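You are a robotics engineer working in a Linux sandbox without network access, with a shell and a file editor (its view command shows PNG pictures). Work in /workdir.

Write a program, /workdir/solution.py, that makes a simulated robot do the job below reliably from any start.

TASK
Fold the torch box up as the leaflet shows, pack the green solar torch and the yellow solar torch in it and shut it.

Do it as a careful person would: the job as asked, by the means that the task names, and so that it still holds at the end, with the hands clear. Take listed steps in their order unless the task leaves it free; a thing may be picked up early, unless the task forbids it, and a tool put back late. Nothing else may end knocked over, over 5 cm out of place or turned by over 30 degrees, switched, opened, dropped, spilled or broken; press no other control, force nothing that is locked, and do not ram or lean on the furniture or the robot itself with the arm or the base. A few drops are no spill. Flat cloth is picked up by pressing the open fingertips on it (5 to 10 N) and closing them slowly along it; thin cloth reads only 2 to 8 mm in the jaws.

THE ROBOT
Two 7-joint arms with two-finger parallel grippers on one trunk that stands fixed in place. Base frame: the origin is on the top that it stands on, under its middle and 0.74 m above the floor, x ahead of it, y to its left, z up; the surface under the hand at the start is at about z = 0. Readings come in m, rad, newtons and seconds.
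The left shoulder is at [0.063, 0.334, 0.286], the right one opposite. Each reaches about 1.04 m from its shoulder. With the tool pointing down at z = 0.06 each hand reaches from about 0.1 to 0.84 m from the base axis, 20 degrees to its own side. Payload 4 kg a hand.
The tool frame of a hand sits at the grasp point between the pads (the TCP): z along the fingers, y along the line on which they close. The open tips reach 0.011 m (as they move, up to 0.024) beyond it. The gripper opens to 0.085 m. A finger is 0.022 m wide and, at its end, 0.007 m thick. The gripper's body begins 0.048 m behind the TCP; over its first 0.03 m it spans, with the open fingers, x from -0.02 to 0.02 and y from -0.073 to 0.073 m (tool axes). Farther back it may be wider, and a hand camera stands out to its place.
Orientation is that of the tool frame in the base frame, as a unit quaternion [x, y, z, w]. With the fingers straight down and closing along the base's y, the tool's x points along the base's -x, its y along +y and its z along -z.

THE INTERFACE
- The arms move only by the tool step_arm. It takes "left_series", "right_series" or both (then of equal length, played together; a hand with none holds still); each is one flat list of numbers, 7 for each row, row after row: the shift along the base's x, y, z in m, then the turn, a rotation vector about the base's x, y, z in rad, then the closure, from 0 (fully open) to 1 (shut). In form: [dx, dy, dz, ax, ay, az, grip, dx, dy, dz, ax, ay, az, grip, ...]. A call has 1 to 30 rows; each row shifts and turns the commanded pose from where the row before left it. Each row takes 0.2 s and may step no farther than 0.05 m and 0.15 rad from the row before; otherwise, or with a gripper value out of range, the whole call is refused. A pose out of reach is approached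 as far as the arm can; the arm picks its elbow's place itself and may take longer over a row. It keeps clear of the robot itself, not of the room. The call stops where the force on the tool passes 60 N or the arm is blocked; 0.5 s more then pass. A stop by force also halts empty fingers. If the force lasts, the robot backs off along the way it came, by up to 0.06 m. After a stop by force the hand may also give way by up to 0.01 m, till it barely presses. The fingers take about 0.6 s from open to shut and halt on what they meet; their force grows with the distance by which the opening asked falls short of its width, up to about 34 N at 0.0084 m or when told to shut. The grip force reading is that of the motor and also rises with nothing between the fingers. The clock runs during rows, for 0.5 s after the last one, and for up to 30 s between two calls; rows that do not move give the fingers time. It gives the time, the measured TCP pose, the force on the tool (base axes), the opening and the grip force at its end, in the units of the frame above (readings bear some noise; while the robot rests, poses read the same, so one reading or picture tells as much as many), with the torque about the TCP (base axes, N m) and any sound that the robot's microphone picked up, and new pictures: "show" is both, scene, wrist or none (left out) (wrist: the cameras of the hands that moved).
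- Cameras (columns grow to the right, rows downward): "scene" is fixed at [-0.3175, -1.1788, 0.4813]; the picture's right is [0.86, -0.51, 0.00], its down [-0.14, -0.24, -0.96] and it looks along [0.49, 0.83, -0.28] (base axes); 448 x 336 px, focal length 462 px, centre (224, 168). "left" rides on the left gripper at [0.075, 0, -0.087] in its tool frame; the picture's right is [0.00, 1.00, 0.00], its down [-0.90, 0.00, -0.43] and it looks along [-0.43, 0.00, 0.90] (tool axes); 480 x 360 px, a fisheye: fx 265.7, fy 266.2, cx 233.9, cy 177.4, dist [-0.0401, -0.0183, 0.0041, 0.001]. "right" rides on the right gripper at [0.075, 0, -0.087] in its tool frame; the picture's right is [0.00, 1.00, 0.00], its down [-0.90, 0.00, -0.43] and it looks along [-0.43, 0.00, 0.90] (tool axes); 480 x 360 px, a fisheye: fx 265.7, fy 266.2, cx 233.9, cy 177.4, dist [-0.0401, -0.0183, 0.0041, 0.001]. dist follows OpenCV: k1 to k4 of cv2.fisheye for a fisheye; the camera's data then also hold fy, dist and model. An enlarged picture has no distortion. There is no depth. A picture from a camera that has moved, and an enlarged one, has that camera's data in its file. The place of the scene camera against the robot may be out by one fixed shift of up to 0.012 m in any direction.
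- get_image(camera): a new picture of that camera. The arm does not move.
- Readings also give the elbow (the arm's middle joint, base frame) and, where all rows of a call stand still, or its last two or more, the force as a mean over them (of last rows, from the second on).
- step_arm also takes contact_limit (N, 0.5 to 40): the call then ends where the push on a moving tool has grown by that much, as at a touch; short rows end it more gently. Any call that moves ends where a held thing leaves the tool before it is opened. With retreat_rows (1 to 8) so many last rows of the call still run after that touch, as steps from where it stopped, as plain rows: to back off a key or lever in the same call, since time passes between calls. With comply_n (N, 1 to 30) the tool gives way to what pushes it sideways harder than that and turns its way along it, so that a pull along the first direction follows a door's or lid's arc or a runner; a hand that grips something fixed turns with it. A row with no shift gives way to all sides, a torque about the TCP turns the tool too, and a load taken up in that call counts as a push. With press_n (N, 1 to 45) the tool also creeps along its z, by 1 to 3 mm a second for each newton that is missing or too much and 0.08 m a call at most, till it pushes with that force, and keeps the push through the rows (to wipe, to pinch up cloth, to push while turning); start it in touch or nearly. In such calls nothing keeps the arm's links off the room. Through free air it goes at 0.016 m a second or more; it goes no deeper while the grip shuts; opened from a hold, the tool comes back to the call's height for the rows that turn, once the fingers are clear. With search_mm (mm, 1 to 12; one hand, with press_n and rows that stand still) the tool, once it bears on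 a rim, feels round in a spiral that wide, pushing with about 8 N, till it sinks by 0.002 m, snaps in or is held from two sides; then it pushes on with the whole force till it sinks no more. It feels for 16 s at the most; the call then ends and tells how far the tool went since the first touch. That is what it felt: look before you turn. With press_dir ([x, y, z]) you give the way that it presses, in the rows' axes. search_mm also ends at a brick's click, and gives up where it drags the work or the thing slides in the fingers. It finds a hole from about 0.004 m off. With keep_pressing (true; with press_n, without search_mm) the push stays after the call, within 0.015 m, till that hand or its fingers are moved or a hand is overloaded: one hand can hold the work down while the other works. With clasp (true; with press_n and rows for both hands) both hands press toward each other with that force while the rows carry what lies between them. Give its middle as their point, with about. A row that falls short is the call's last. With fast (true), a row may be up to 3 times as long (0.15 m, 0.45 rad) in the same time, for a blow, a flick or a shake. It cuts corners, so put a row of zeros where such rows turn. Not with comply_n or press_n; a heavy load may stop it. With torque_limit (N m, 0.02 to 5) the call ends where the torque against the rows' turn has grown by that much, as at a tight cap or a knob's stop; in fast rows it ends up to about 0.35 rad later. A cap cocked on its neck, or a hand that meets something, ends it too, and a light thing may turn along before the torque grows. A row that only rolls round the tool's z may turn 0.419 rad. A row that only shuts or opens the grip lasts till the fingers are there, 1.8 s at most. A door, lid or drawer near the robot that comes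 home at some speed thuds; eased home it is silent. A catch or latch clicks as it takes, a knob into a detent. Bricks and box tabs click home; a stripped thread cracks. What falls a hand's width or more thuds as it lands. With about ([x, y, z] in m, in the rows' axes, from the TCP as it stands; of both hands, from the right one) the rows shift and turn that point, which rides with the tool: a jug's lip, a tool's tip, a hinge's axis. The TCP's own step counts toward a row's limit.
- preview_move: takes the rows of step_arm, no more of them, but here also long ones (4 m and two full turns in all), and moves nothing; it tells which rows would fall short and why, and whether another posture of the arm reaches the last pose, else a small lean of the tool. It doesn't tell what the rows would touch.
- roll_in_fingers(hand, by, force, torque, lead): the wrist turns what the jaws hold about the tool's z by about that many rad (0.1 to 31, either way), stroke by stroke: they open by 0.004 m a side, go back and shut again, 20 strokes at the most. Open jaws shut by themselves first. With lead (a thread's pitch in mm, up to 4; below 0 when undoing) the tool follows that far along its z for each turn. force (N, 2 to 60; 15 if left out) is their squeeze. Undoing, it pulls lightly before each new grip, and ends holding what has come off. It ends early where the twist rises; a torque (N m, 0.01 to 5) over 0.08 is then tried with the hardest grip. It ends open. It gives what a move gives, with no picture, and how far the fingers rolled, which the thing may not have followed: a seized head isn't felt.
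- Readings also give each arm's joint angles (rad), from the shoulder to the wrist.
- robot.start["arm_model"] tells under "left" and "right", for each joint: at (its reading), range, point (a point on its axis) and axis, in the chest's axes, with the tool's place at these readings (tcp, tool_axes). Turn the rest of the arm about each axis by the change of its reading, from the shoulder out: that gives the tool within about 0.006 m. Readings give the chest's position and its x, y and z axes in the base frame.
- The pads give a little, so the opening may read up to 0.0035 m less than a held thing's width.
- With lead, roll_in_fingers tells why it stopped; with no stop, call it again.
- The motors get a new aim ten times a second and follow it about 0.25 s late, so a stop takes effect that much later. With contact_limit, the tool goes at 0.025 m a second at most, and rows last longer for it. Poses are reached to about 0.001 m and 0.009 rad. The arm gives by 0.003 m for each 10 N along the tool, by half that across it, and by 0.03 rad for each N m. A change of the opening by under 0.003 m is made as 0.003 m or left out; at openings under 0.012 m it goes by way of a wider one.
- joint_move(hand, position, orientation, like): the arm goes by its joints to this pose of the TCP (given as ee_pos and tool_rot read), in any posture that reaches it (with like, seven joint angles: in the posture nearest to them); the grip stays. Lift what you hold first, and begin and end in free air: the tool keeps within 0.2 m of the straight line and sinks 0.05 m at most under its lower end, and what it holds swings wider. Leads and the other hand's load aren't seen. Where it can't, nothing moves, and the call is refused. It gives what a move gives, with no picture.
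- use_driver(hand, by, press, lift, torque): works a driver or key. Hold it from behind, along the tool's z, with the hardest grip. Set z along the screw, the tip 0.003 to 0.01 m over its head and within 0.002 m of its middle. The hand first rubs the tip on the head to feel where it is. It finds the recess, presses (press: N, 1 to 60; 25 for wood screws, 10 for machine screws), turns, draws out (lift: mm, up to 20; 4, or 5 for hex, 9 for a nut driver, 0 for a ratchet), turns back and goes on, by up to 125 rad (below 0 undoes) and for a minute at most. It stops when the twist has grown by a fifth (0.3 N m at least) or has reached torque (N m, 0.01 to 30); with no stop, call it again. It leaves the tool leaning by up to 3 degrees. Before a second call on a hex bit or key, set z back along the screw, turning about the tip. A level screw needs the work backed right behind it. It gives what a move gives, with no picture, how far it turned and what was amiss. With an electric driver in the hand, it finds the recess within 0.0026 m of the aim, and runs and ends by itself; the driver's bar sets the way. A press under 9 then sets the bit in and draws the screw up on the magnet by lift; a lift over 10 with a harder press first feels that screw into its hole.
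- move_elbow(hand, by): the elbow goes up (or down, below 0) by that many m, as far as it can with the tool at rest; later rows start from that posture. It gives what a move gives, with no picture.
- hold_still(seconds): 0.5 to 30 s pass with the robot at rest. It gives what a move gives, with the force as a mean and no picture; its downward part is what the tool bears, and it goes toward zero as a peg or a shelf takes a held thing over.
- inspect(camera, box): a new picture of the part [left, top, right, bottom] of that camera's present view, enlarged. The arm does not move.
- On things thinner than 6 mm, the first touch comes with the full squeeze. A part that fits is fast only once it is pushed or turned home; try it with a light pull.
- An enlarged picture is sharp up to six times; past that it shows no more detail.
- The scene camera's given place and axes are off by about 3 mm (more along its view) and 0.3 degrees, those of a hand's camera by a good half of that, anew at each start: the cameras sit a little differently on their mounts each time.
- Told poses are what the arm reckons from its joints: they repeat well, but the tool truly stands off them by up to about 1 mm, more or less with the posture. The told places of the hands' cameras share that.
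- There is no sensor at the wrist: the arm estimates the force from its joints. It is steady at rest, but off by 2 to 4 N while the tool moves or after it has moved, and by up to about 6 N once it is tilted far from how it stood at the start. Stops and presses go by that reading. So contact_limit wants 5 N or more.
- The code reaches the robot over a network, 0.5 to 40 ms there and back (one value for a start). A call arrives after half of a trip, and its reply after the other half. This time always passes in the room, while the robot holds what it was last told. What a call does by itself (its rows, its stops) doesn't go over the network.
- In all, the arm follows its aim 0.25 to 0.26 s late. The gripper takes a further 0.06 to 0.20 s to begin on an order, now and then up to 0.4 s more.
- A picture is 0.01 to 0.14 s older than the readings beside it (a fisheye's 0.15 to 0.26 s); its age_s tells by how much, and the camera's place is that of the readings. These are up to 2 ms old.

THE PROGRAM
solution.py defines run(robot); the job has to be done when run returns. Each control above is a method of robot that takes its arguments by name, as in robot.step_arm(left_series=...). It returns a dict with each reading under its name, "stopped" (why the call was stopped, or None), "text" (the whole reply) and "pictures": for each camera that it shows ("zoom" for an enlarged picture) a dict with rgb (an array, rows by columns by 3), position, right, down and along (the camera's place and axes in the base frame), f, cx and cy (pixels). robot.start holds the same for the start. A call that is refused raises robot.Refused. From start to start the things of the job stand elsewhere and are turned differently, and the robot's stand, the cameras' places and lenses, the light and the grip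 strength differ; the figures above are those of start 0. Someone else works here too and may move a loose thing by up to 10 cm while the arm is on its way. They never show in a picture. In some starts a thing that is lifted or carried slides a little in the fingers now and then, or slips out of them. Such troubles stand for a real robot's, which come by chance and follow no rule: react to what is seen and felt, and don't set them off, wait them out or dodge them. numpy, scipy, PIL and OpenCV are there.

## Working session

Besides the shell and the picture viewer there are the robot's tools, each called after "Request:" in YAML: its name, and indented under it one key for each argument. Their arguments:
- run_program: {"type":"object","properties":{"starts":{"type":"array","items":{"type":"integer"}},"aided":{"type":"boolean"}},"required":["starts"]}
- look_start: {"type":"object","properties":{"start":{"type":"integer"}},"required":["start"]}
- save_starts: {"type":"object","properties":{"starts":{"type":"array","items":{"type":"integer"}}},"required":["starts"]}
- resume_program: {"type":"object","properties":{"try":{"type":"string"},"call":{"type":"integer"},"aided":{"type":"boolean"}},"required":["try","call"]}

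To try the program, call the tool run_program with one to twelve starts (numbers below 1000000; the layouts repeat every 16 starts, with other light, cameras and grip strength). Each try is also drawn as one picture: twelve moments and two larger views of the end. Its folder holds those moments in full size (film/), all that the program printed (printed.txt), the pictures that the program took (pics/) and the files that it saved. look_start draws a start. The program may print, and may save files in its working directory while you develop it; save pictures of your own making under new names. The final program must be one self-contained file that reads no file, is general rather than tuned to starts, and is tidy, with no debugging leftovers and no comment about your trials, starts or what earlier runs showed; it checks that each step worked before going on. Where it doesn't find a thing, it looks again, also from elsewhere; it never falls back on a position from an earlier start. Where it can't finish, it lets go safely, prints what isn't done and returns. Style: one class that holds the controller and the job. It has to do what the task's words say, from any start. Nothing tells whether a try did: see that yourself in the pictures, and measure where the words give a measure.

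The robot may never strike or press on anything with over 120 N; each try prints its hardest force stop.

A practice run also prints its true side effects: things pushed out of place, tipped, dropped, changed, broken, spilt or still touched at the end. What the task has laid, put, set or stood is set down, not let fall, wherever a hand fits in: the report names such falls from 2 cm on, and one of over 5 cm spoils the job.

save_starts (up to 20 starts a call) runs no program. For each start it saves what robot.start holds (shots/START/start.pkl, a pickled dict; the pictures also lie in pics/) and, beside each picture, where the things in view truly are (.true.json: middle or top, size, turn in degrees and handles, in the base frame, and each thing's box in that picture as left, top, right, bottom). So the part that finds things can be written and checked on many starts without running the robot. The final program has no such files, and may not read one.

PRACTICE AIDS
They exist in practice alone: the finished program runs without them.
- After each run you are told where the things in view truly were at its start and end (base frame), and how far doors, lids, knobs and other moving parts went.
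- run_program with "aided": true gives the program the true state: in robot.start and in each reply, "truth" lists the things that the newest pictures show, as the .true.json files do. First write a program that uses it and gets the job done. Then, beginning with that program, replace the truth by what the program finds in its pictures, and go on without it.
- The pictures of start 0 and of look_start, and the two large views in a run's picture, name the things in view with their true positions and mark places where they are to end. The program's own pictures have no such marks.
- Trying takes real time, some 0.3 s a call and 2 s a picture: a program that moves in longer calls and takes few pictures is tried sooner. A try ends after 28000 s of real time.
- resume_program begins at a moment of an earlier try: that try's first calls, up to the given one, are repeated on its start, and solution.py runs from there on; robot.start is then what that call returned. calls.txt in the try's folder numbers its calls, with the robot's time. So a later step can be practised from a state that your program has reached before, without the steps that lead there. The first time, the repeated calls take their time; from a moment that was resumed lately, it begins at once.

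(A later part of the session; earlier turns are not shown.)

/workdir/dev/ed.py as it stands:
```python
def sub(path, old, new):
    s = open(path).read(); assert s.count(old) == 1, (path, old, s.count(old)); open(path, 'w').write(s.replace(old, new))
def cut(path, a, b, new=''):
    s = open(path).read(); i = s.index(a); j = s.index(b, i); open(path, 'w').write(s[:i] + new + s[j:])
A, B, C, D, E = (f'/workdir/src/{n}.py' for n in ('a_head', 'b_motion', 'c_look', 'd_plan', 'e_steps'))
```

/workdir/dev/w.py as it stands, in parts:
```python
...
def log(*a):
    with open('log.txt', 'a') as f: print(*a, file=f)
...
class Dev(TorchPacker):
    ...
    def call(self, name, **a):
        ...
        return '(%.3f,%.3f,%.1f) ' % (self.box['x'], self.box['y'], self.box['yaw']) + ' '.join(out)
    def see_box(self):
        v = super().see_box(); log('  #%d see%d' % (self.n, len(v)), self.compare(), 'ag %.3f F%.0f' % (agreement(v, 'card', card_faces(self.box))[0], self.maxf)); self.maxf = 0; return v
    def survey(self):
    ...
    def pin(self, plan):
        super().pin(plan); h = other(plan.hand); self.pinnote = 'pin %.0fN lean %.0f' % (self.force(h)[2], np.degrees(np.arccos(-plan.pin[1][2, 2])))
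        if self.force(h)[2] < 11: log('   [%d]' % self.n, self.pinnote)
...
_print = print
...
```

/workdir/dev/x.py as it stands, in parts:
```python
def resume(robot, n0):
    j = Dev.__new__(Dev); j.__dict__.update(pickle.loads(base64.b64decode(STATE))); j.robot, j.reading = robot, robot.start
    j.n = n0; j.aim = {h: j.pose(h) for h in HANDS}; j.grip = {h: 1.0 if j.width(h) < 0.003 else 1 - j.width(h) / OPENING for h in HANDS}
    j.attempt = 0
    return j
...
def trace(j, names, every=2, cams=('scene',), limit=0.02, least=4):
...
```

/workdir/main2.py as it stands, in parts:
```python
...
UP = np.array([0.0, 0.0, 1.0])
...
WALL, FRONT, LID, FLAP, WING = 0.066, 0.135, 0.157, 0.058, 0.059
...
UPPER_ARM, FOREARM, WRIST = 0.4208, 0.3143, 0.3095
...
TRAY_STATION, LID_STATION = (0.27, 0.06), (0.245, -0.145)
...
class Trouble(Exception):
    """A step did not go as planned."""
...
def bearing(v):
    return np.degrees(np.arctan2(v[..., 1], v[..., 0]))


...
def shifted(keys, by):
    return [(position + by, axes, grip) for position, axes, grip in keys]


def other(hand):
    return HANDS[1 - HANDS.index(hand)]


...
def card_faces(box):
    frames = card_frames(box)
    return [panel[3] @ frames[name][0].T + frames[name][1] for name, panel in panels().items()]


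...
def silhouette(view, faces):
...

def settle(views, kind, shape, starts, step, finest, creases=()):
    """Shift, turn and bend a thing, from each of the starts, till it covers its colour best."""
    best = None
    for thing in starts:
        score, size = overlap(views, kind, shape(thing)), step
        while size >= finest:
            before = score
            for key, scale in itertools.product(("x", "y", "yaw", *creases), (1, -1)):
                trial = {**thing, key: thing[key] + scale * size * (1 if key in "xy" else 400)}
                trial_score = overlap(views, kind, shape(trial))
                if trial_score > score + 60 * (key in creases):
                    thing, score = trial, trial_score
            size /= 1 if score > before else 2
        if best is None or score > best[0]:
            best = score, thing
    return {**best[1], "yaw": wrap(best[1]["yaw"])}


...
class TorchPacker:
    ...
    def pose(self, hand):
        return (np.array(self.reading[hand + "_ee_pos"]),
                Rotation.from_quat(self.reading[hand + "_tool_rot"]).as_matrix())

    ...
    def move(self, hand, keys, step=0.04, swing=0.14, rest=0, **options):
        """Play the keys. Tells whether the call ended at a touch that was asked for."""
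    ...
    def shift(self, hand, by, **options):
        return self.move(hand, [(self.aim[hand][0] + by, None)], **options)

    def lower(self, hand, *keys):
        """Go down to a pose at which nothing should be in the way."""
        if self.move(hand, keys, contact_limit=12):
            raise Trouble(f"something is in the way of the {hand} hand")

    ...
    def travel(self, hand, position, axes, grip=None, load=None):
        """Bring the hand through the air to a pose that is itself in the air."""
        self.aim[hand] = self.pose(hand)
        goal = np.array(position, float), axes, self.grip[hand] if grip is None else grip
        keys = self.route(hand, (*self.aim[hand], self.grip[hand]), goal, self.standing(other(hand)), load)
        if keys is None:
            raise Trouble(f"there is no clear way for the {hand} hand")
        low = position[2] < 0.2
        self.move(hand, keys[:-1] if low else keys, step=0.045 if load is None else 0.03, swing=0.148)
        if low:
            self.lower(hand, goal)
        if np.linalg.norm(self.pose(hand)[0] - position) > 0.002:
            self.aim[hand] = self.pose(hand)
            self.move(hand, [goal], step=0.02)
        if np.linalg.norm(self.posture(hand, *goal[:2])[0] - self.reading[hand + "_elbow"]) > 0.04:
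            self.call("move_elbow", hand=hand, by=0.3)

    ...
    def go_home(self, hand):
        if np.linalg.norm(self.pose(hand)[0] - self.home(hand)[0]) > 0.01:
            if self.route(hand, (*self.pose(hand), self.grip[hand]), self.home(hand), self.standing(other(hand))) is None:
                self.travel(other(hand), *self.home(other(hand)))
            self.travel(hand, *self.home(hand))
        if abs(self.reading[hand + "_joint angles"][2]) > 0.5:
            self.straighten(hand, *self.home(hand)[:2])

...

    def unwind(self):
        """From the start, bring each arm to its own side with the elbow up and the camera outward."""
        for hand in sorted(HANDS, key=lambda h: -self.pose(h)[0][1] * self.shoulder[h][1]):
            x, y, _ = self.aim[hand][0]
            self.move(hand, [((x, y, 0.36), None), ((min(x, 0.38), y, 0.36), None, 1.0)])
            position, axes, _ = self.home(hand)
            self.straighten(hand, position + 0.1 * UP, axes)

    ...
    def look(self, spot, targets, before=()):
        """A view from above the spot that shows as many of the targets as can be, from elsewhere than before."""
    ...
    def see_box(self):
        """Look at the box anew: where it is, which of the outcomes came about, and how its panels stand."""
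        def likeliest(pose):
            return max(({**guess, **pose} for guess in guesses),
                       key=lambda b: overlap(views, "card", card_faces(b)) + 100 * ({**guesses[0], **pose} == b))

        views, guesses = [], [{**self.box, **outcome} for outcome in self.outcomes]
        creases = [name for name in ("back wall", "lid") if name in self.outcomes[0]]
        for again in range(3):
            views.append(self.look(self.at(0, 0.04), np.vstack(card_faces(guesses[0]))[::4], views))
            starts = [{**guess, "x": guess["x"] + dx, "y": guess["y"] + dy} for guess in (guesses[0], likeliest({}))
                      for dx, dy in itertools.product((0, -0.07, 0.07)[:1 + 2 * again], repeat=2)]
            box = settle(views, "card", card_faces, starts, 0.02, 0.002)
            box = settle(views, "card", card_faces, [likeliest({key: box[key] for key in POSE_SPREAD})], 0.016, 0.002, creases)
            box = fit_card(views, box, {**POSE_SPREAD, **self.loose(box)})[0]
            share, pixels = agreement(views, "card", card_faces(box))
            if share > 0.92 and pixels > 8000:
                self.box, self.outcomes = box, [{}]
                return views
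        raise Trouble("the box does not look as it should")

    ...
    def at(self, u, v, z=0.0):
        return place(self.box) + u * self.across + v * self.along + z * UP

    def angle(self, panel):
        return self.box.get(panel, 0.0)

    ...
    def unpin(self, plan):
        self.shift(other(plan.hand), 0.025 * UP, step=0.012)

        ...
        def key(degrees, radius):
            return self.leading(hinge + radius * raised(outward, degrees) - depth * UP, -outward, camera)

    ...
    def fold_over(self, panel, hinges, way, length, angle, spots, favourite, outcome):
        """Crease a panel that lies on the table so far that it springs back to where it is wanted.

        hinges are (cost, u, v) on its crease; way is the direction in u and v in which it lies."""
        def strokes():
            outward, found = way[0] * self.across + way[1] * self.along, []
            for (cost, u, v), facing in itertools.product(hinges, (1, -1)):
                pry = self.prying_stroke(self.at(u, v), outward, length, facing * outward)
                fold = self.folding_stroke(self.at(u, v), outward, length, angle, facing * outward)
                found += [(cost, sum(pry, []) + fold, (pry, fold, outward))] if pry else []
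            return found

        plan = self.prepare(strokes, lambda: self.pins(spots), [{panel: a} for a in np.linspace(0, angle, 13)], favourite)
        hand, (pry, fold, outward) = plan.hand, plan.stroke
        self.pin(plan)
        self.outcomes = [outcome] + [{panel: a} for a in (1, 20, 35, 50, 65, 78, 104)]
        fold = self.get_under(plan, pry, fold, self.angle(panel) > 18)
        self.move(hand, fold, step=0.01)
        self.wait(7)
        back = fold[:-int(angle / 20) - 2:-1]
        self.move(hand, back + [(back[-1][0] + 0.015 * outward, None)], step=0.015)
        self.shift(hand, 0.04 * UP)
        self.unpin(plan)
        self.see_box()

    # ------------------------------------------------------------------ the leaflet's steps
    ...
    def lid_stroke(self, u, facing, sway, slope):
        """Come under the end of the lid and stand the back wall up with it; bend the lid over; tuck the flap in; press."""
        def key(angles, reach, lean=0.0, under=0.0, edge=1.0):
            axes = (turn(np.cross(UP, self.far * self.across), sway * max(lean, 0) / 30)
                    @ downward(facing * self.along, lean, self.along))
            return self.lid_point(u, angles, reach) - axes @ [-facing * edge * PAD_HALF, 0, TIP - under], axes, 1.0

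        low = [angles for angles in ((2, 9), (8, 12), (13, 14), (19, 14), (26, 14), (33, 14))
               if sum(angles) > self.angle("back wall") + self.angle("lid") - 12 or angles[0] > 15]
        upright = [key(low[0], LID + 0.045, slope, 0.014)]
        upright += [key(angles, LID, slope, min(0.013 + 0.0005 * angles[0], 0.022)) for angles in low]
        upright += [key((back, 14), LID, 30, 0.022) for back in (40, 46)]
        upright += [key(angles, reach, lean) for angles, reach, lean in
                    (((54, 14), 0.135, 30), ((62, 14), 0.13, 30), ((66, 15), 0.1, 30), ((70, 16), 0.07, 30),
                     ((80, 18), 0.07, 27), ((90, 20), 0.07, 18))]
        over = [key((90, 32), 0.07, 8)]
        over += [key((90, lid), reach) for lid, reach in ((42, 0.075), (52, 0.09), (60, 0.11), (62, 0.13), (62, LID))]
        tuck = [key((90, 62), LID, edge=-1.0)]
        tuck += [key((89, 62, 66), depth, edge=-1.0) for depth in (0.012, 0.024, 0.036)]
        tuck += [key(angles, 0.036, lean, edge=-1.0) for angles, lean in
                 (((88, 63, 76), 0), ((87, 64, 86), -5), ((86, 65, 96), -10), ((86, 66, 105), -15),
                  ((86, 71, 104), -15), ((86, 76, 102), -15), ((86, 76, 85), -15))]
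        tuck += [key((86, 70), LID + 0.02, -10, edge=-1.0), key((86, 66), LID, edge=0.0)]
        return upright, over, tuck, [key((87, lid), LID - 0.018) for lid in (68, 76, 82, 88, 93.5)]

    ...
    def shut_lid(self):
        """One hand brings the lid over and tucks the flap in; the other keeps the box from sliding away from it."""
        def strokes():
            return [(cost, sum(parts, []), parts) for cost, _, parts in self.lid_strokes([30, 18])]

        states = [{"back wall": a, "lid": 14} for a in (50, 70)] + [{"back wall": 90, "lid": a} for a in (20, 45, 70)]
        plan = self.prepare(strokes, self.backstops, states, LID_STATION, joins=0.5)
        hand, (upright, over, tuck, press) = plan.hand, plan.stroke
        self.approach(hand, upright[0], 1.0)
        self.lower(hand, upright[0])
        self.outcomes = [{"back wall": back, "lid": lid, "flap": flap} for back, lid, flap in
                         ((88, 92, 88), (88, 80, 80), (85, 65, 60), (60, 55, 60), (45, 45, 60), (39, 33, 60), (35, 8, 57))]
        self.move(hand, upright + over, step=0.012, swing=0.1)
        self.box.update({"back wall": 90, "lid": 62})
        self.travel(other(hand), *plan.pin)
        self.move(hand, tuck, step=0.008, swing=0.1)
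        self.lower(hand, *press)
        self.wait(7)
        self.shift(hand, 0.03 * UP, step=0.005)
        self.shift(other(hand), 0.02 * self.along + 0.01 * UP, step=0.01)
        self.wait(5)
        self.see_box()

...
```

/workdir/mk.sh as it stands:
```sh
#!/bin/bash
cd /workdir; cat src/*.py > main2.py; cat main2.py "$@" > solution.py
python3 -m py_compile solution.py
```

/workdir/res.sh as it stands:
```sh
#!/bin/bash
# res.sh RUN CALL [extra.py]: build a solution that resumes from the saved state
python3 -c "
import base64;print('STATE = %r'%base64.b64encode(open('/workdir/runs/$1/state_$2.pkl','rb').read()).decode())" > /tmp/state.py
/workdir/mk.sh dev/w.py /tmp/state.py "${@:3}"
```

```bash
cd /workdir; PYTHONPATH=dev python3 - <<'EOF'
from ed import *
# untwist
sub(B, '''        self.aim[hand] = self.pose(hand)
        goal = np.array(position, float), axes, self.grip[hand] if grip is None else grip
''', '''        self.aim[hand] = self.pose(hand)
        self.untwist(hand)
        goal = np.array(position, float), axes, self.grip[hand] if grip is None else grip
''')
sub(B, '''swing=0.148)
        if low:
''', '''swing=0.148)
        self.untwist(hand)
        if low:
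''')
cut(B, '''        if abs(self.reading[hand + "_joint angles"][2]) > 0.5:''', '''    def unwind(self):''', '''        self.untwist(hand, 0.5)

    def untwist(self, hand, limit=1.2):
        """Where the upper arm has twisted round, take the empty hand up and give the arm its usual posture again."""
        if abs(self.reading[hand + "_joint angles"][2]) > limit and not self.holding[hand]:
            self.shift(hand, max(0.22 - self.aim[hand][0][2], 0) * UP)
            self.straighten(hand, *self.aim[hand])

    def straighten(self, hand, position, axes):
        swing = -np.sign(self.shoulder[hand][1]) * np.radians(bearing(position - WRIST * axes[:, 2] - self.shoulder[hand]))
        self.call("joint_move", hand=hand, position=[float(x) for x in position],
                  orientation=Rotation.from_matrix(axes).as_quat().tolist(), like=[float(swing), 0.2, 0, 1.8, 0, 1.3, 0])
        self.aim[hand] = self.pose(hand)

''')
# strays
sub(A, '''def settle(views, kind''', '''def strays(views, faces):
    """The number of pixels of card that hang together with the faces but lie well outside them."""
    count = 0
    for view in views:
        model = silhouette(view, faces)
        labels = cv2.connectedComponents(cv2.morphologyEx((view["card"] > 0).astype(np.uint8), cv2.MORPH_OPEN, np.ones((5, 5))))[1]
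        count += (np.isin(labels, labels[(model > 0) & (labels > 0)]) & (cv2.dilate(model, np.ones((9, 9))) == 0)).sum()
    return count


def settle(views, kind''')
sub(C, '''            if share > 0.92 and pixels > 8000:''', '''            if share > 0.92 and pixels > 8000 and strays(views, card_faces(box)) < 0.12 * pixels:''')
sub(C, '''    def see_box(self):
        """Look at the box anew: where it is,''', '''    def see_box(self, v=0.04):
        """Look at the box anew, from above v: where it is,''')
sub(C, 'self.look(self.at(0, 0.04), np', 'self.look(self.at(0, v), np')
sub(E, '''        self.shift(hand, 0.04 * UP)
        self.unpin(plan)
        self.see_box()
''', '''        self.shift(hand, 0.04 * UP)
        self.unpin(plan)
        self.see_box(0.04 + 0.75 * hinges[0][2])
''')
# backstop, guarded tuck
sub(E, '''        self.travel(other(hand), *plan.pin)
        self.move(hand, tuck, step=0.008, swing=0.1)
        self.lower(hand, *press)
''', '''        self.travel(other(hand), plan.pin[0] + 0.015 * self.along, *plan.pin[1:])
        self.move(other(hand), [plan.pin], step=0.005)
        if self.move(hand, tuck + press, step=0.008, swing=0.1, contact_limit=16):
            raise Trouble("the flap does not go in")
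''')
sub(E, '''        over = [key((90, 32), 0.07, 8)]
        over += [key((90, lid), reach) for lid, reach in ((42, 0.075), (52, 0.09), (60, 0.11), (62, 0.13), (62, LID))]
''', '''        over = [key((90, 32), 0.07, 8)]
        if self.angle("lid") > 20:
            backs = np.linspace(self.angle("back wall") - 14, 90, 8)
            upright = [key((back, self.angle("lid")), 0.012, min(130 - 1.3 * back, 30)) for back in backs]
            upright, over = shifted(upright[:1], 0.02 * self.along) + upright, [key((90, 36), 0.04, 8)]
        over += [key((90, lid), reach) for lid, reach in ((42, 0.075), (52, 0.09), (60, 0.11), (62, 0.13), (62, LID))]
''')
sub(E, '''bend the lid over; tuck the flap in; press."""''', '''bend the lid over; tuck the flap in; press.

        A lid that has been bent before is pushed at its crease instead, so that its wings still clear the ears."""''')
EOF
sed -i 's/def see_box(self):/def see_box(self, *a):/; s/v = super().see_box();/v = super().see_box(*a);/; s/.ag %.3f F%.0f. % (agreement(v, .card., card_faces(self.box))\[0\], self.maxf)/"ag %.3f st %.3f F%.0f" % (agreement(v, "card", card_faces(self.box))[0], strays(v, card_faces(self.box)) \/ agreement(v, "card", card_faces(self.box))[1], self.maxf)/' dev/w.py; grep -n "see_box" dev/w.py | cut -c1-250
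cat >> dev/w.py <<'EOF'
def _straighten(self, hand, *a):
    q = self.reading[hand + '_joint angles']; TorchPacker.straighten(self, hand, *a)
    if abs(q[2]) > 1.2 and self.n > 10: log('   [%d] untwist' % self.n, hand, q[:3], '->', self.reading[hand + '_joint angles'][:3], a[0])
Dev.straighten = _straighten
EOF
cat > /tmp/e.py <<'EOF'
def run(robot):
    j = resume(robot, 479); j.outcomes = [{}]
    j.box.update({'back wall': 39, 'lid': 36, 'x': 0.230, 'y': 0.148, 'yaw': -180})
    trace(j, ['back wall', 'lid', 'flap'], every=3)
    try: j.shut_lid()
    except Trouble as t: _print(t)
    _print(j.box)
EOF
./res.sh 056_start25 457 dev/x.py /tmp/e.py
```

```text
31:    def see_box(self, *a):
32:        v = super().see_box(*a); log('  #%d see%d' % (self.n, len(v)), self.compare(), "ag %.3f st %.3f F%.0f" % (agreement(v, "card", card_faces(self.box))[0], strays(v, card_faces(self.box)) / agreement(v, "card", card_faces(self.box))[1], self.
```

Request:
resume_program:
  try: "056_start25"
  call: 479
  aided: true

```text
start 25: the program ran to its end; ended at 1157 s after 4 calls; force stops 0; side effects: none; picture: runs/059_start25/film.png
truly, at the start (base frame, m): torch box middle [0.267, -0.111, 0.001], turned 180.0 degrees; green solar torch middle [0.152, -0.587, 0.024], turned 118.0 degrees; torch box inside top [0.267, -0.112, 0.002], turned 180.0 degrees; yellow solar torch middle [0.235, 0.121, 0.024], turned 108.0 degrees; torch box left side middle [0.403, -0.112, 0.001], turned to -0.0 degrees (shut 90.0, open 0.0); torch box left front ear middle [0.403, -0.002, 0.001], turned to -0.0 degrees (shut 90.0, open 0.0); torch box left back ear middle [0.402, -0.221, 0.001], turned to -0.0 degrees (shut 90.0, open 0.0); torch box front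 wall middle [0.267, 0.004, 0.001], turned to -0.0 degrees (shut 90.0, open 0.0); torch box wall top middle [0.267, 0.04, 0.001], turned to -0.0 degrees (shut 90.0, open 0.0); torch box back wall middle [0.266, -0.226, 0.001], turned to -0.0 degrees (shut 90.0, open 0.0); torch box inner wall middle [0.268, 0.075, 0.001], turned to -0.0 degrees (shut 90.0, open 0.0); torch box left lid wing middle [0.391, -0.342, 0.001], turned to -0.0 degrees (shut 90.0, open 0.0); torch box lid middle [0.265, -0.338, 0.001], turned to 0.0 degrees (shut 90.0, open 0.0); torch box right side middle [0.13, -0.11, 0.001], turned to 0.0 degrees (shut 90.0, open 0.0); torch box right front ear middle [0.131, -0.001, 0.001], turned to 0.0 degrees (shut 90.0, open 0.0); mirror cone middle [0.037, -0.95, 0.009], turned 90.0 degrees
truly, at the end (base frame, m): green solar torch middle [0.226, 0.167, 0.026], turned 91.0 degrees; yellow solar torch middle [0.231, 0.104, 0.026], turned -90.0 degrees; torch box left lid wing middle [0.33, 0.021, 0.132], turned to 90.0 degrees (shut 90.0, open 0.0); torch box lid middle [0.23, -0.003, 0.122], turned to 33.0 degrees (shut 90.0, open 0.0); torch box lid flap middle [0.23, -0.004, 0.219], turned to 55.6 degrees (shut 90.0, open 0.0); torch box left back ear middle [0.304, 0.067, 0.034], turned to 88.2 degrees (shut 90.0, open 0.0); torch box back wall middle [0.23, 0.041, 0.023], turned to 42.6 degrees (shut 90.0, open 0.0); torch box right lid wing middle [0.131, 0.02, 0.132], turned to 92.9 degrees (shut 90.0, open 0.0); torch box right back ear middle [0.155, 0.065, 0.034], turned to 86.7 degrees (shut 90.0, open 0.0); torch box left side middle [0.333, 0.147, 0.034], turned to 89.4 degrees (shut 90.0, open 0.0); torch box right side middle [0.125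, 0.147, 0.034], turned to 89.1 degrees (shut 90.0, open 0.0); torch box wall top middle [0.229, 0.227, 0.067], turned to 87.0 degrees (shut 90.0, open 0.0); torch box front wall middle [0.229, 0.229, 0.034], turned to 89.6 degrees (shut 90.0, open 0.0); solar lid middle [0.167, -0.95, 0.005], turned 90.0 degrees
truly, parts that move: torch box left side turns from 90 (shut) to 0 (open) degrees: -0 at the start, -0 to 89.4 on the way, 89.4 at the end; torch box left front ear turns from 90 (shut) to 0 (open) degrees: -0 at the start, -0 to -0 on the way, -0 at the end; torch box left back ear turns from 90 (shut) to 0 (open) degrees: -0 at the start, -0 to 90 on the way, 88.2 at the end; torch box front wall turns from 90 (shut) to 0 (open) degrees: -0 at the start, -0 to 89.6 on the way, 89.6 at the end; torch box wall top turns from 90 (shut) to 0 (open) degrees: -0 at the start, -0 to 87 on the way, 87 at the end; torch box back wall turns from 90 (shut) to 0 (open) degrees: -0 at the start, -0 to 90.4 on the way, 42.6 at the end; torch box inner wall turns from 90 (shut) to 0 (open) degrees: -0 at the start, -0 to 92.3 on the way, 92.3 at the end; torch box left lid wing turns from 90 (shut) to 0 (open) degrees: -0 at the start, -0 to 90 on the way, 90 at the end
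the box is not where it was
{'x': 0.23, 'y': 0.148, 'yaw': -180, 'left side': np.float64(90.99186213535), 'left front ear': 87, 'left back ear': 87, 'right side': np.float64(90.26190380430863), 'right front ear': 87, 'right back ear': 87, 'front wall': np.float64(90.4843120072468), 'wall top': 90.0, 'inner wall': 90.0, 'flap': np.float64(54.69283336438876), 'left wing': np.float64(89.29637642552714), 'right wing': np.float64(93.26614084590366), 'back wall': 39, 'lid': 36}
```

```bash
cd /workdir; sed -i 's/j.outcomes = \[{}\]/j.outcomes = [{}]; j.wary = False/' /tmp/e.py; ./res.sh 056_start25 457 dev/x.py /tmp/e.py; ls runs/059_start25/pics
```

```text
534_left.json
534_left.png
538_left.json
538_left.png
```

Request:
resume_program:
  try: "056_start25"
  call: 479
  aided: true

```text
start 25: the program ran to its end; ended at 1233 s after 40 calls; force stops 0; side effects: none; picture: runs/060_start25/film.png
truly, at the start (base frame, m): torch box middle [0.267, -0.111, 0.001], turned 180.0 degrees; green solar torch middle [0.152, -0.587, 0.024], turned 118.0 degrees; torch box inside top [0.267, -0.112, 0.002], turned 180.0 degrees; yellow solar torch middle [0.235, 0.121, 0.024], turned 108.0 degrees; torch box left side middle [0.403, -0.112, 0.001], turned to -0.0 degrees (shut 90.0, open 0.0); torch box left front ear middle [0.403, -0.002, 0.001], turned to -0.0 degrees (shut 90.0, open 0.0); torch box left back ear middle [0.402, -0.221, 0.001], turned to -0.0 degrees (shut 90.0, open 0.0); torch box front wall middle [0.267, 0.004, 0.001], turned to -0.0 degrees (shut 90.0, open 0.0); torch box wall top middle [0.267, 0.04, 0.001], turned to -0.0 degrees (shut 90.0, open 0.0); torch box back wall middle [0.266, -0.226, 0.001], turned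 to -0.0 degrees (shut 90.0, open 0.0); torch box inner wall middle [0.268, 0.075, 0.001], turned to -0.0 degrees (shut 90.0, open 0.0); torch box left lid wing middle [0.391, -0.342, 0.001], turned to -0.0 degrees (shut 90.0, open 0.0); torch box lid middle [0.265, -0.338, 0.001], turned to 0.0 degrees (shut 90.0, open 0.0); torch box right side middle [0.13, -0.11, 0.001], turned to 0.0 degrees (shut 90.0, open 0.0); torch box right front ear middle [0.131, -0.001, 0.001], turned to 0.0 degrees (shut 90.0, open 0.0); mirror cone middle [0.037, -0.95, 0.009], turned 90.0 degrees
truly, at the end (base frame, m): torch box lid middle [0.229, 0.144, 0.066], turned to 90.8 degrees (shut 90.0, open 0.0); torch box wall top middle [0.229, 0.228, 0.067], turned to 87.0 degrees (shut 90.0, open 0.0); torch box left lid wing middle [0.329, 0.148, 0.041], turned to 90.0 degrees (shut 90.0, open 0.0); torch box back wall middle [0.23, 0.066, 0.034], turned to 89.6 degrees (shut 90.0, open 0.0); torch box left side middle [0.333, 0.148, 0.034], turned to 89.4 degrees (shut 90.0, open 0.0); torch box inner wall middle [0.229, 0.225, 0.035], turned to 92.3 degrees (shut 90.0, open 0.0); torch box front wall middle [0.229, 0.23, 0.034], turned to 89.6 degrees (shut 90.0, open 0.0); torch box right side middle [0.126, 0.148, 0.034], turned to 89.3 degrees (shut 90.0, open 0.0); solar lid middle [0.167, -0.95, 0.005], turned 90.0 degrees
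truly, parts that move: torch box left side turns from 90 (shut) to 0 (open) degrees: -0 at the start, -0 to 89.4 on the way, 89.4 at the end; torch box left front ear turns from 90 (shut) to 0 (open) degrees: -0 at the start, -0 to -0 on the way, -0 at the end; torch box left back ear turns from 90 (shut) to 0 (open) degrees: -0 at the start, -0 to 90 on the way, 89.6 at the end; torch box front wall turns from 90 (shut) to 0 (open) degrees: -0 at the start, -0 to 89.6 on the way, 89.6 at the end; torch box wall top turns from 90 (shut) to 0 (open) degrees: -0 at the start, -0 to 87 on the way, 87 at the end; torch box back wall turns from 90 (shut) to 0 (open) degrees: -0 at the start, -0 to 90.4 on the way, 89.6 at the end; torch box inner wall turns from 90 (shut) to 0 (open) degrees: -0 at the start, -0 to 92.3 on the way, 92.3 at the end; torch box left lid wing turns from 90 (shut) to 0 (open) degrees: -0 at the start, -0 to 90 on the way, 90 at the end
#484 k2 [43.8, 33.0, 55.6] loc [-70.5 163.8  64.6] F [ 1. -2.  1.] w 0.0 g 19.1 clicks 2
#486 k5 [63.2, 33.2, 55.6] loc [-71.1 133.7  86.6] F [-0. -3.  3.] w 0.0 g 19.7 clicks 2
#488 k8 [89.5, 39.1, 55.6] loc [-70.4  92.2  98.6] F [-0. -2.  1.] w 0.0 g 14.5 clicks 2
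#490 k11 [90.2, 51.3, 55.6] loc [-70.5  23.7 147.8] F [-1. -2.  2.] w 0.0 g 14.3 clicks 2
#492 k14 [90.4, 61.3, 55.6] loc [-70.8 -44.5 166. ] F [ 0. -3.  0.] w 0.0 g 13.8 clicks 2
#500 k2 [90.4, 63.3, 55.6] loc [-70.3 -84.1 153.4] F [-2. -1.  2.] w 0.0 g 14.1 clicks 2
#502 k5 [90.0, 64.4, 86.0] loc [-70.5 -85.3 136.2] F [0. 0. 3.] w 0.0 g 14.1 clicks 2
#504 k8 [89.3, 71.2, 113.2] loc [-70.7 -81.1 113.3] F [-0.  1.  1.] w 0.0 g 14.0 clicks 2
#506 k11 [90.2, 73.9, 99.7] loc [-70.3 -89.3 161.5] F [-1. -1.  2.] w 0.0 g 19.6 clicks 2
#508 k14 [90.1, 74.0, 99.6] loc [-70.5 -35.1 132.6] F [ 1. -1.  3.] w 0.0 g 19.6 clicks 2
#510 k17 [90.3, 90.2, 90.0] loc [-70.7 -41.5  90.8] F [-1. -1.  2.] w 0.0 g 18.8 clicks 2
{'x': np.float64(0.23038874098143564), 'y': np.float64(0.14732892634461664), 'yaw': np.float64(-180.01683963424563), 'left side': np.float64(91.34768100736315), 'left front ear': 87, 'left back ear': 87, 'right side': np.float64(90.84454420777591), 'right front ear': 87, 'right back ear': 87, 'front wall': np.float64(90.49372692276107), 'wall top': 90.0, 'inner wall': 90.0, 'flap': np.float64(88.0), 'left wing': np.float64(89.29637642552714), 'right wing': np.float64(93.26614084590366), 'back wall': np.float64(89.92964882270289), 'lid': np.float64(91.94357806086998)}
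```

```bash
cd /workdir; ./mk.sh dev/w.py
```

```text
(no output)
```

Request:
run_program:
  starts: [31,44,41,42,45,32]
  aided: true

```text
start 31: the program ran to its end; ended at 1174 s after 473 calls; force stops 0; side effects: none; picture: runs/061_start31/film.png
truly, at the start (base frame, m): torch box middle [0.222, -0.085, 0.001], turned -167.0 degrees; green solar torch middle [0.154, -0.548, 0.024], turned 118.0 degrees; torch box inside top [0.222, -0.086, 0.002], turned -167.0 degrees; yellow solar torch middle [0.279, 0.181, 0.024], turned 65.0 degrees; torch box left side middle [0.355, -0.055, 0.001], turned to 0.0 degrees (shut 90.0, open 0.0); torch box left front ear middle [0.33, 0.052, 0.001], turned to -0.0 degrees (shut 90.0, open 0.0); torch box left back ear middle [0.379, -0.161, 0.001], turned to 0.0 degrees (shut 90.0, open 0.0); torch box front wall middle [0.196, 0.027, 0.001], turned to -0.0 degrees (shut 90.0, open 0.0); torch box wall top middle [0.188, 0.062, 0.001], turned to -0.0 degrees (shut 90.0, open 0.0); torch box back wall middle [0.247, -0.197, 0.001], turned to -0.0 degrees (shut 90.0, open 0.0); torch box inner wall middle [0.181, 0.096, 0.001], turned to -0.0 degrees (shut 90.0, open 0.0); torch box left lid wing middle [0.395, -0.282, 0.001], turned to 0.0 degrees (shut 90.0, open 0.0); torch box lid middle [0.272, -0.306, 0.001], turned to 0.0 degrees (shut 90.0, open 0.0); torch box right side middle [0.088, -0.115, 0.001], turned to -0.0 degrees (shut 90.0, open 0.0); mirror cone middle [0.037, -0.95, 0.009], turned 90.0 degrees; torch box right front ear middle [0.065, -0.009, 0.001], turned to -0.0 degrees (shut 90.0, open 0.0)
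truly, at the end (base frame, m): solar lid middle [0.167, -0.95, 0.005], turned 90.0 degrees; torch box wall top middle [0.245, 0.229, 0.067], turned to 85.3 degrees (shut 90.0, open 0.0); torch box front wall middle [0.244, 0.231, 0.034], turned to 89.6 degrees (shut 90.0, open 0.0); torch box inner wall middle [0.245, 0.226, 0.035], turned to 94.1 degrees (shut 90.0, open 0.0)
truly, parts that move: torch box left side turns from 90 (shut) to 0 (open) degrees: 0 at the start, 0 to 157.6 on the way, 89.7 at the end; torch box left front ear turns from 90 (shut) to 0 (open) degrees: -0 at the start, -57.9 to 150.3 on the way, 89.6 at the end; torch box left back ear turns from 90 (shut) to 0 (open) degrees: 0 at the start, -57.8 to 149.9 on the way, 89.6 at the end; torch box front wall turns from 90 (shut) to 0 (open) degrees: -0 at the start, -0 to 90.4 on the way, 89.6 at the end; torch box wall top turns from 90 (shut) to 0 (open) degrees: -0 at the start, -0.3 to 101 on the way, 85.3 at the end; torch box back wall turns from 90 (shut) to 0 (open) degrees: -0 at the start, -0.6 to 90.4 on the way, 89.7 at the end; torch box inner wall turns from 90 (shut) to 0 (open) degrees: -0 at the start, -0.1 to 106.2 on the way, 94.1 at the end; torch box left lid wing turns from 90 (shut) to 0 (open) degrees: 0 at the start, 0 to 156.8 on the way, 89.8 at the end
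The box is folded, packed and shut.

start 44: the program ran to its end; ended at 1420 s after 585 calls; force stops 0; side effects: none; picture: runs/061_start44/film.png
truly, at the start (base frame, m): torch box middle [0.244, -0.089, 0.001], turned 166.0 degrees; green solar torch middle [0.254, -0.553, 0.024], turned 120.0 degrees; torch box inside top [0.244, -0.091, 0.002], turned 166.0 degrees; yellow solar torch middle [0.245, 0.199, 0.024], turned 86.0 degrees; torch box left front ear middle [0.403, -0.016, 0.001], turned to -0.0 degrees (shut 90.0, open 0.0); torch box left side middle [0.377, -0.122, 0.001], turned to -0.0 degrees (shut 90.0, open 0.0); torch box front wall middle [0.272, 0.023, 0.001], turned to -0.0 degrees (shut 90.0, open 0.0); torch box wall top middle [0.28, 0.057, 0.001], turned to -0.0 degrees (shut 90.0, open 0.0); torch box inner wall middle [0.288, 0.091, 0.001], turned to -0.0 degrees (shut 90.0, open 0.0); torch box left back ear middle [0.351, -0.228, 0.001], turned to 0.0 degrees (shut 90.0, open 0.0); torch box back wall middle [0.217, -0.201, 0.001], turned to -0.0 degrees (shut 90.0, open 0.0); torch box right front ear middle [0.138, 0.049, 0.001], turned to -0.0 degrees (shut 90.0, open 0.0); torch box left lid wing middle [0.312, -0.344, 0.001], turned to 0.0 degrees (shut 90.0, open 0.0); torch box right side middle [0.112, -0.057, 0.001], turned to -0.0 degrees (shut 90.0, open 0.0); torch box lid flap middle [0.165, -0.414, 0.001], turned to -0.0 degrees (shut 90.0, open 0.0); torch box right back ear middle [0.086, -0.163, 0.001], turned to 0.0 degrees (shut 90.0, open 0.0)
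truly, at the end (base frame, m): solar lid middle [0.167, -0.95, 0.005], turned 90.0 degrees; torch box wall top middle [0.229, 0.228, 0.067], turned to 86.5 degrees (shut 90.0, open 0.0); torch box front wall middle [0.229, 0.23, 0.034], turned to 89.6 degrees (shut 90.0, open 0.0); torch box inner wall middle [0.229, 0.225, 0.035], turned to 92.9 degrees (shut 90.0, open 0.0)
truly, parts that move: torch box left front ear turns from 90 (shut) to 0 (open) degrees: -0 at the start, -57.2 to 149.9 on the way, 89.6 at the end; torch box left side turns from 90 (shut) to 0 (open) degrees: -0 at the start, -0 to 157.5 on the way, 89.3 at the end; torch box front wall turns from 90 (shut) to 0 (open) degrees: -0 at the start, -0 to 90.4 on the way, 89.6 at the end; torch box wall top turns from 90 (shut) to 0 (open) degrees: -0 at the start, -1 to 100.5 on the way, 86.5 at the end; torch box inner wall turns from 90 (shut) to 0 (open) degrees: -0 at the start, -0.6 to 106.9 on the way, 92.9 at the end; torch box left back ear turns from 90 (shut) to 0 (open) degrees: 0 at the start, -57.2 to 148.6 on the way, 89.6 at the end; torch box back wall turns from 90 (shut) to 0 (open) degrees: -0 at the start, -0.6 to 90.4 on the way, 90 at the end; torch box right front ear turns from 90 (shut) to 0 (open) degrees: -0 at the start, -59.1 to 151.4 on the way, 89.6 at the end
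The box is folded, packed and shut.

start 41: the program ran to its end; ended at 1130 s after 492 calls; force stops 0; side effects: none; picture: runs/061_start41/film.png
truly, at the start (base frame, m): torch box middle [0.267, -0.111, 0.001], turned 180.0 degrees; green solar torch middle [0.152, -0.587, 0.024], turned 118.0 degrees; torch box inside top [0.267, -0.112, 0.002], turned 180.0 degrees; yellow solar torch middle [0.235, 0.121, 0.024], turned 108.0 degrees; torch box left front ear middle [0.403, -0.003, 0.001], turned to -0.0 degrees (shut 90.0, open 0.0); torch box left side middle [0.403, -0.112, 0.001], turned to -0.0 degrees (shut 90.0, open 0.0); torch box front wall middle [0.267, 0.004, 0.001], turned to -0.0 degrees (shut 90.0, open 0.0); torch box wall top middle [0.267, 0.04, 0.001], turned to -0.0 degrees (shut 90.0, open 0.0); torch box inner wall middle [0.268, 0.075, 0.001], turned to -0.0 degrees (shut 90.0, open 0.0); torch box left back ear middle [0.402, -0.221, 0.001], turned to -0.0 degrees (shut 90.0, open 0.0); torch box back wall middle [0.266, -0.226, 0.001], turned to -0.0 degrees (shut 90.0, open 0.0); torch box right front ear middle [0.131, -0.001, 0.001], turned to 0.0 degrees (shut 90.0, open 0.0); torch box right side middle [0.13, -0.11, 0.001], turned to 0.0 degrees (shut 90.0, open 0.0); torch box right back ear middle [0.13, -0.219, 0.001], turned to 0.0 degrees (shut 90.0, open 0.0); torch box left lid wing middle [0.391, -0.342, 0.001], turned to -0.0 degrees (shut 90.0, open 0.0); torch box lid middle [0.265, -0.338, 0.001], turned to 0.0 degrees (shut 90.0, open 0.0)
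truly, at the end (base frame, m): torch box middle [0.23, 0.149, 0.001], turned 180.0 degrees; green solar torch middle [0.226, 0.169, 0.026], turned 90.0 degrees; torch box inside top [0.23, 0.148, 0.002], turned 180.0 degrees; yellow solar torch middle [0.231, 0.107, 0.026], turned -90.0 degrees; torch box wall top middle [0.23, 0.229, 0.067], turned to 84.6 degrees (shut 90.0, open 0.0); torch box right lid wing middle [0.13, -0.034, 0.11], turned to 93.1 degrees (shut 90.0, open 0.0); torch box right back ear middle [0.155, 0.068, 0.034], turned to 86.5 degrees (shut 90.0, open 0.0); torch box lid middle [0.229, -0.048, 0.088], turned to 6.6 degrees (shut 90.0, open 0.0); torch box left back ear middle [0.304, 0.068, 0.034], turned to 87.2 degrees (shut 90.0, open 0.0); torch box right side middle [0.126, 0.15, 0.034], turned to 89.0 degrees (shut 90.0, open 0.0); torch box back wall middle [0.229, 0.04, 0.019], turned to 33.3 degrees (shut 90.0, open 0.0); torch box left lid wing middle [0.329, -0.036, 0.11], turned to 90.0 degrees (shut 90.0, open 0.0); torch box lid flap middle [0.228, -0.106, 0.167], turned to 55.8 degrees (shut 90.0, open 0.0); torch box inner wall middle [0.23, 0.226, 0.035], turned to 94.7 degrees (shut 90.0, open 0.0); torch box front wall middle [0.231, 0.232, 0.034], turned to 89.6 degrees (shut 90.0, open 0.0); torch box left side middle [0.334, 0.149, 0.034], turned to 89.2 degrees (shut 90.0, open 0.0)
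truly, parts that move: torch box left front ear turns from 90 (shut) to 0 (open) degrees: -0 at the start, -54.5 to 149.5 on the way, 89.6 at the end; torch box left side turns from 90 (shut) to 0 (open) degrees: -0 at the start, -0 to 156.7 on the way, 89.2 at the end; torch box front wall turns from 90 (shut) to 0 (open) degrees: -0 at the start, -0 to 90.4 on the way, 89.6 at the end; torch box wall top turns from 90 (shut) to 0 (open) degrees: -0 at the start, -0.4 to 100.4 on the way, 84.6 at the end; torch box inner wall turns from 90 (shut) to 0 (open) degrees: -0 at the start, -0.1 to 106.5 on the way, 94.7 at the end; torch box left back ear turns from 90 (shut) to 0 (open) degrees: -0 at the start, -54.4 to 147.9 on the way, 87.2 at the end; torch box back wall turns from 90 (shut) to 0 (open) degrees: -0 at the start, -0.5 to 90.4 on the way, 33.3 at the end; torch box right front ear turns from 90 (shut) to 0 (open) degrees: 0 at the start, -58.8 to 151.4 on the way, 89.7 at the end
While trying to pack the second torch: the robot refused joint_move: it found no way there; nothing moved.
While trying to pack the second torch: the robot refused joint_move: it found no way there; nothing moved.
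While trying to pack the second torch: the robot refused joint_move: it found no way there; nothing moved.
While trying to pack the second torch: the robot refused joint_move: it found no way there; nothing moved.
While trying to pack the second torch: the robot refused joint_move: it found no way there; nothing moved.
While trying to pack the second torch: the robot refused joint_move: it found no way there; nothing moved.
Not done: the robot could not pack the second torch, and the steps after that are left.

start 42: the program ran to its end; ended at 1293 s after 539 calls; force stops 0; side effects: none; picture: runs/061_start42/film.png
truly, at the start (base frame, m): torch box middle [0.202, -0.167, 0.001], turned 164.0 degrees; green solar torch middle [0.169, -0.559, 0.024], turned 66.0 degrees; torch box inside top [0.202, -0.168, 0.002], turned 164.0 degrees; yellow solar torch middle [0.2, 0.168, 0.024], turned 64.0 degrees; torch box left front ear middle [0.363, -0.099, 0.001], turned to -0.0 degrees (shut 90.0, open 0.0); torch box lid flap middle [0.111, -0.488, 0.001], turned to -0.0 degrees (shut 90.0, open 0.0); torch box left lid wing middle [0.26, -0.423, 0.001], turned to 0.0 degrees (shut 90.0, open 0.0); torch box left side middle [0.334, -0.204, 0.001], turned to 0.0 degrees (shut 90.0, open 0.0); torch box inner wall middle [0.253, 0.012, 0.001], turned to -0.0 degrees (shut 90.0, open 0.0); torch box lid middle [0.14, -0.385, 0.001], turned to 0.0 degrees (shut 90.0, open 0.0); torch box wall top middle [0.243, -0.022, 0.001], turned to -0.0 degrees (shut 90.0, open 0.0); solar lid middle [0.167, -0.95, 0.005], turned 90.0 degrees; torch box front wall middle [0.233, -0.056, 0.001], turned to -0.0 degrees (shut 90.0, open 0.0); mirror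 cone middle [0.037, -0.95, 0.009], turned 90.0 degrees
truly, at the end (base frame, m): solar lid middle [0.167, -0.95, 0.005], turned 90.0 degrees; torch box wall top middle [0.245, 0.231, 0.067], turned to 86.6 degrees (shut 90.0, open 0.0); torch box inner wall middle [0.245, 0.228, 0.035], turned to 92.8 degrees (shut 90.0, open 0.0)
truly, parts that move: torch box left front ear turns from 90 (shut) to 0 (open) degrees: -0 at the start, -57.4 to 149.4 on the way, 89.6 at the end; torch box lid flap turns from 90 (shut) to 0 (open) degrees: -0 at the start, -0 to 98.5 on the way, 88.7 at the end; torch box left lid wing turns from 90 (shut) to 0 (open) degrees: 0 at the start, 0 to 157 on the way, 89.7 at the end; torch box left side turns from 90 (shut) to 0 (open) degrees: 0 at the start, 0 to 157.5 on the way, 89.3 at the end; torch box inner wall turns from 90 (shut) to 0 (open) degrees: -0 at the start, -1.2 to 106.9 on the way, 92.8 at the end; torch box lid turns from 90 (shut) to 0 (open) degrees: 0 at the start, -1.4 to 91.4 on the way, 91.4 at the end; torch box wall top turns from 90 (shut) to 0 (open) degrees: -0 at the start, -1 to 100.7 on the way, 86.6 at the end; torch box front wall turns from 90 (shut) to 0 (open) degrees: -0 at the start, -0 to 90.4 on the way, 89.6 at the end
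The box is folded, packed and shut.

start 45: the program ran to its end; ended at 1232 s after 496 calls; force stops 0; side effects: none; picture: runs/061_start45/film.png
truly, at the start (base frame, m): torch box middle [0.256, -0.193, 0.001], turned 161.0 degrees; green solar torch middle [0.195, -0.542, 0.024], turned 100.0 degrees; torch box inside top [0.255, -0.194, 0.002], turned 161.0 degrees; yellow solar torch middle [0.175, 0.198, 0.024], turned 79.0 degrees; torch box lid flap middle [0.147, -0.509, 0.001], turned to -0.0 degrees (shut 90.0, open 0.0); torch box left front ear middle [0.42, -0.134, 0.001], turned to -0.0 degrees (shut 90.0, open 0.0); torch box inner wall middle [0.316, -0.018, 0.001], turned to -0.0 degrees (shut 90.0, open 0.0); torch box left lid wing middle [0.299, -0.452, 0.001], turned to 0.0 degrees (shut 90.0, open 0.0); torch box wall top middle [0.305, -0.051, 0.001], turned to -0.0 degrees (shut 90.0, open 0.0); torch box left side middle [0.385, -0.238, 0.001], turned to -0.0 degrees (shut 90.0, open 0.0); torch box lid middle [0.182, -0.407, 0.001], turned to 0.0 degrees (shut 90.0, open 0.0); torch box front wall middle [0.293, -0.084, 0.001], turned to -0.0 degrees (shut 90.0, open 0.0); solar lid middle [0.167, -0.95, 0.005], turned 90.0 degrees; mirror cone middle [0.037, -0.95, 0.009], turned 90.0 degrees; torch box right lid wing middle [0.061, -0.37, 0.001], turned to 0.0 degrees (shut 90.0, open 0.0)
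truly, at the end (base frame, m): solar lid middle [0.167, -0.95, 0.005], turned 90.0 degrees; torch box wall top middle [0.231, 0.227, 0.067], turned to 83.4 degrees (shut 90.0, open 0.0); torch box front wall middle [0.231, 0.229, 0.034], turned to 89.6 degrees (shut 90.0, open 0.0); torch box inner wall middle [0.231, 0.224, 0.035], turned to 96.0 degrees (shut 90.0, open 0.0)
truly, parts that move: torch box lid flap turns from 90 (shut) to 0 (open) degrees: -0 at the start, -0 to 97.9 on the way, 87.3 at the end; torch box left front ear turns from 90 (shut) to 0 (open) degrees: -0 at the start, -60.1 to 148.7 on the way, 89.6 at the end; torch box inner wall turns from 90 (shut) to 0 (open) degrees: -0 at the start, -0.2 to 106 on the way, 96 at the end; torch box left lid wing turns from 90 (shut) to 0 (open) degrees: 0 at the start, 0 to 158.1 on the way, 89.9 at the end; torch box wall top turns from 90 (shut) to 0 (open) degrees: -0 at the start, -0 to 100.6 on the way, 83.4 at the end; torch box left side turns from 90 (shut) to 0 (open) degrees: -0 at the start, -0 to 158.2 on the way, 89.8 at the end; torch box lid turns from 90 (shut) to 0 (open) degrees: 0 at the start, -2 to 92.7 on the way, 92.7 at the end; torch box front wall turns from 90 (shut) to 0 (open) degrees: -0 at the start, -0.1 to 90.4 on the way, 89.6 at the end
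The box is folded, packed and shut.

start 32: the program ran to its end; ended at 1260 s after 517 calls; force stops 0; side effects: none; picture: runs/061_start32/film.png
truly, at the start (base frame, m): torch box middle [0.174, -0.157, 0.001], turned 10.0 degrees; green solar torch middle [0.265, 0.233, 0.024], turned -113.0 degrees; torch box inside top [0.174, -0.156, 0.002], turned 10.0 degrees; yellow solar torch middle [0.262, -0.456, 0.024], turned -72.0 degrees; box leaflet middle [0.492, -0.079, 0.133], turned -85.0 degrees; torch box right back ear middle [0.288, -0.025, 0.001], turned to 0.0 degrees (shut 90.0, open 0.0); torch box right side middle [0.309, -0.132, 0.001], turned to -0.0 degrees (shut 90.0, open 0.0); torch box right lid wing middle [0.256, 0.093, 0.001], turned to 0.0 degrees (shut 90.0, open 0.0); torch box right front ear middle [0.328, -0.24, 0.001], turned to -0.0 degrees (shut 90.0, open 0.0); torch box back wall middle [0.153, -0.044, 0.001], turned to -0.0 degrees (shut 90.0, open 0.0); torch box lid middle [0.133, 0.066, 0.001], turned to 0.0 degrees (shut 90.0, open 0.0); torch box front wall middle [0.195, -0.27, 0.001], turned to -0.0 degrees (shut 90.0, open 0.0); torch box wall top middle [0.202, -0.305, 0.001], turned to -0.0 degrees (shut 90.0, open 0.0); torch box inner wall middle [0.208, -0.339, 0.001], turned to -0.0 degrees (shut 90.0, open 0.0); torch box lid flap middle [0.114, 0.171, 0.001], turned to -0.0 degrees (shut 90.0, open 0.0); torch box left back ear middle [0.02, -0.074, 0.001], turned to 0.0 degrees (shut 90.0, open 0.0)
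truly, at the end (base frame, m): torch box middle [0.244, -0.148, 0.001], turned 0.0 degrees; green solar torch middle [0.245, -0.168, 0.026], turned -90.0 degrees; torch box inside top [0.244, -0.146, 0.002], turned 0.0 degrees; yellow solar torch middle [0.239, -0.105, 0.026], turned 91.0 degrees; mirror cone middle [0.313, 0.6, 0.009], turned -90.0 degrees; lantern globe middle [0.313, 0.72, 0.03], turned -90.0 degrees; solar lid middle [0.183, 0.6, 0.005], turned -90.0 degrees; lantern foot middle [0.263, 0.86, 0.02], turned -90.0 degrees; torch box wall top middle [0.244, -0.228, 0.067], turned to 87.0 degrees (shut 90.0, open 0.0); torch box front wall middle [0.244, -0.23, 0.034], turned to 89.6 degrees (shut 90.0, open 0.0); torch box inner wall middle [0.244, -0.225, 0.035], turned to 92.3 degrees (shut 90.0, open 0.0); torch box lid flap middle [0.244, -0.222, 0.037], turned to 88.1 degrees (shut 90.0, open 0.0)
truly, parts that move: torch box right back ear turns from 90 (shut) to 0 (open) degrees: 0 at the start, -53 to 150 on the way, 89.6 at the end; torch box right side turns from 90 (shut) to 0 (open) degrees: -0 at the start, -0 to 156.3 on the way, 89.9 at the end; torch box right lid wing turns from 90 (shut) to 0 (open) degrees: 0 at the start, 0 to 158.3 on the way, 90 at the end; torch box right front ear turns from 90 (shut) to 0 (open) degrees: -0 at the start, -53.1 to 149.8 on the way, 89.6 at the end; torch box back wall turns from 90 (shut) to 0 (open) degrees: -0 at the start, -0.7 to 90.4 on the way, 88.5 at the end; torch box lid turns from 90 (shut) to 0 (open) degrees: 0 at the start, -1.4 to 91.9 on the way, 91.9 at the end; torch box front wall turns from 90 (shut) to 0 (open) degrees: -0 at the start, -0 to 90.4 on the way, 89.6 at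 the end; torch box wall top turns from 90 (shut) to 0 (open) degrees: -0 at the start, -0.7 to 100.4 on the way, 87 at the end
The box is folded, packed and shut.
```

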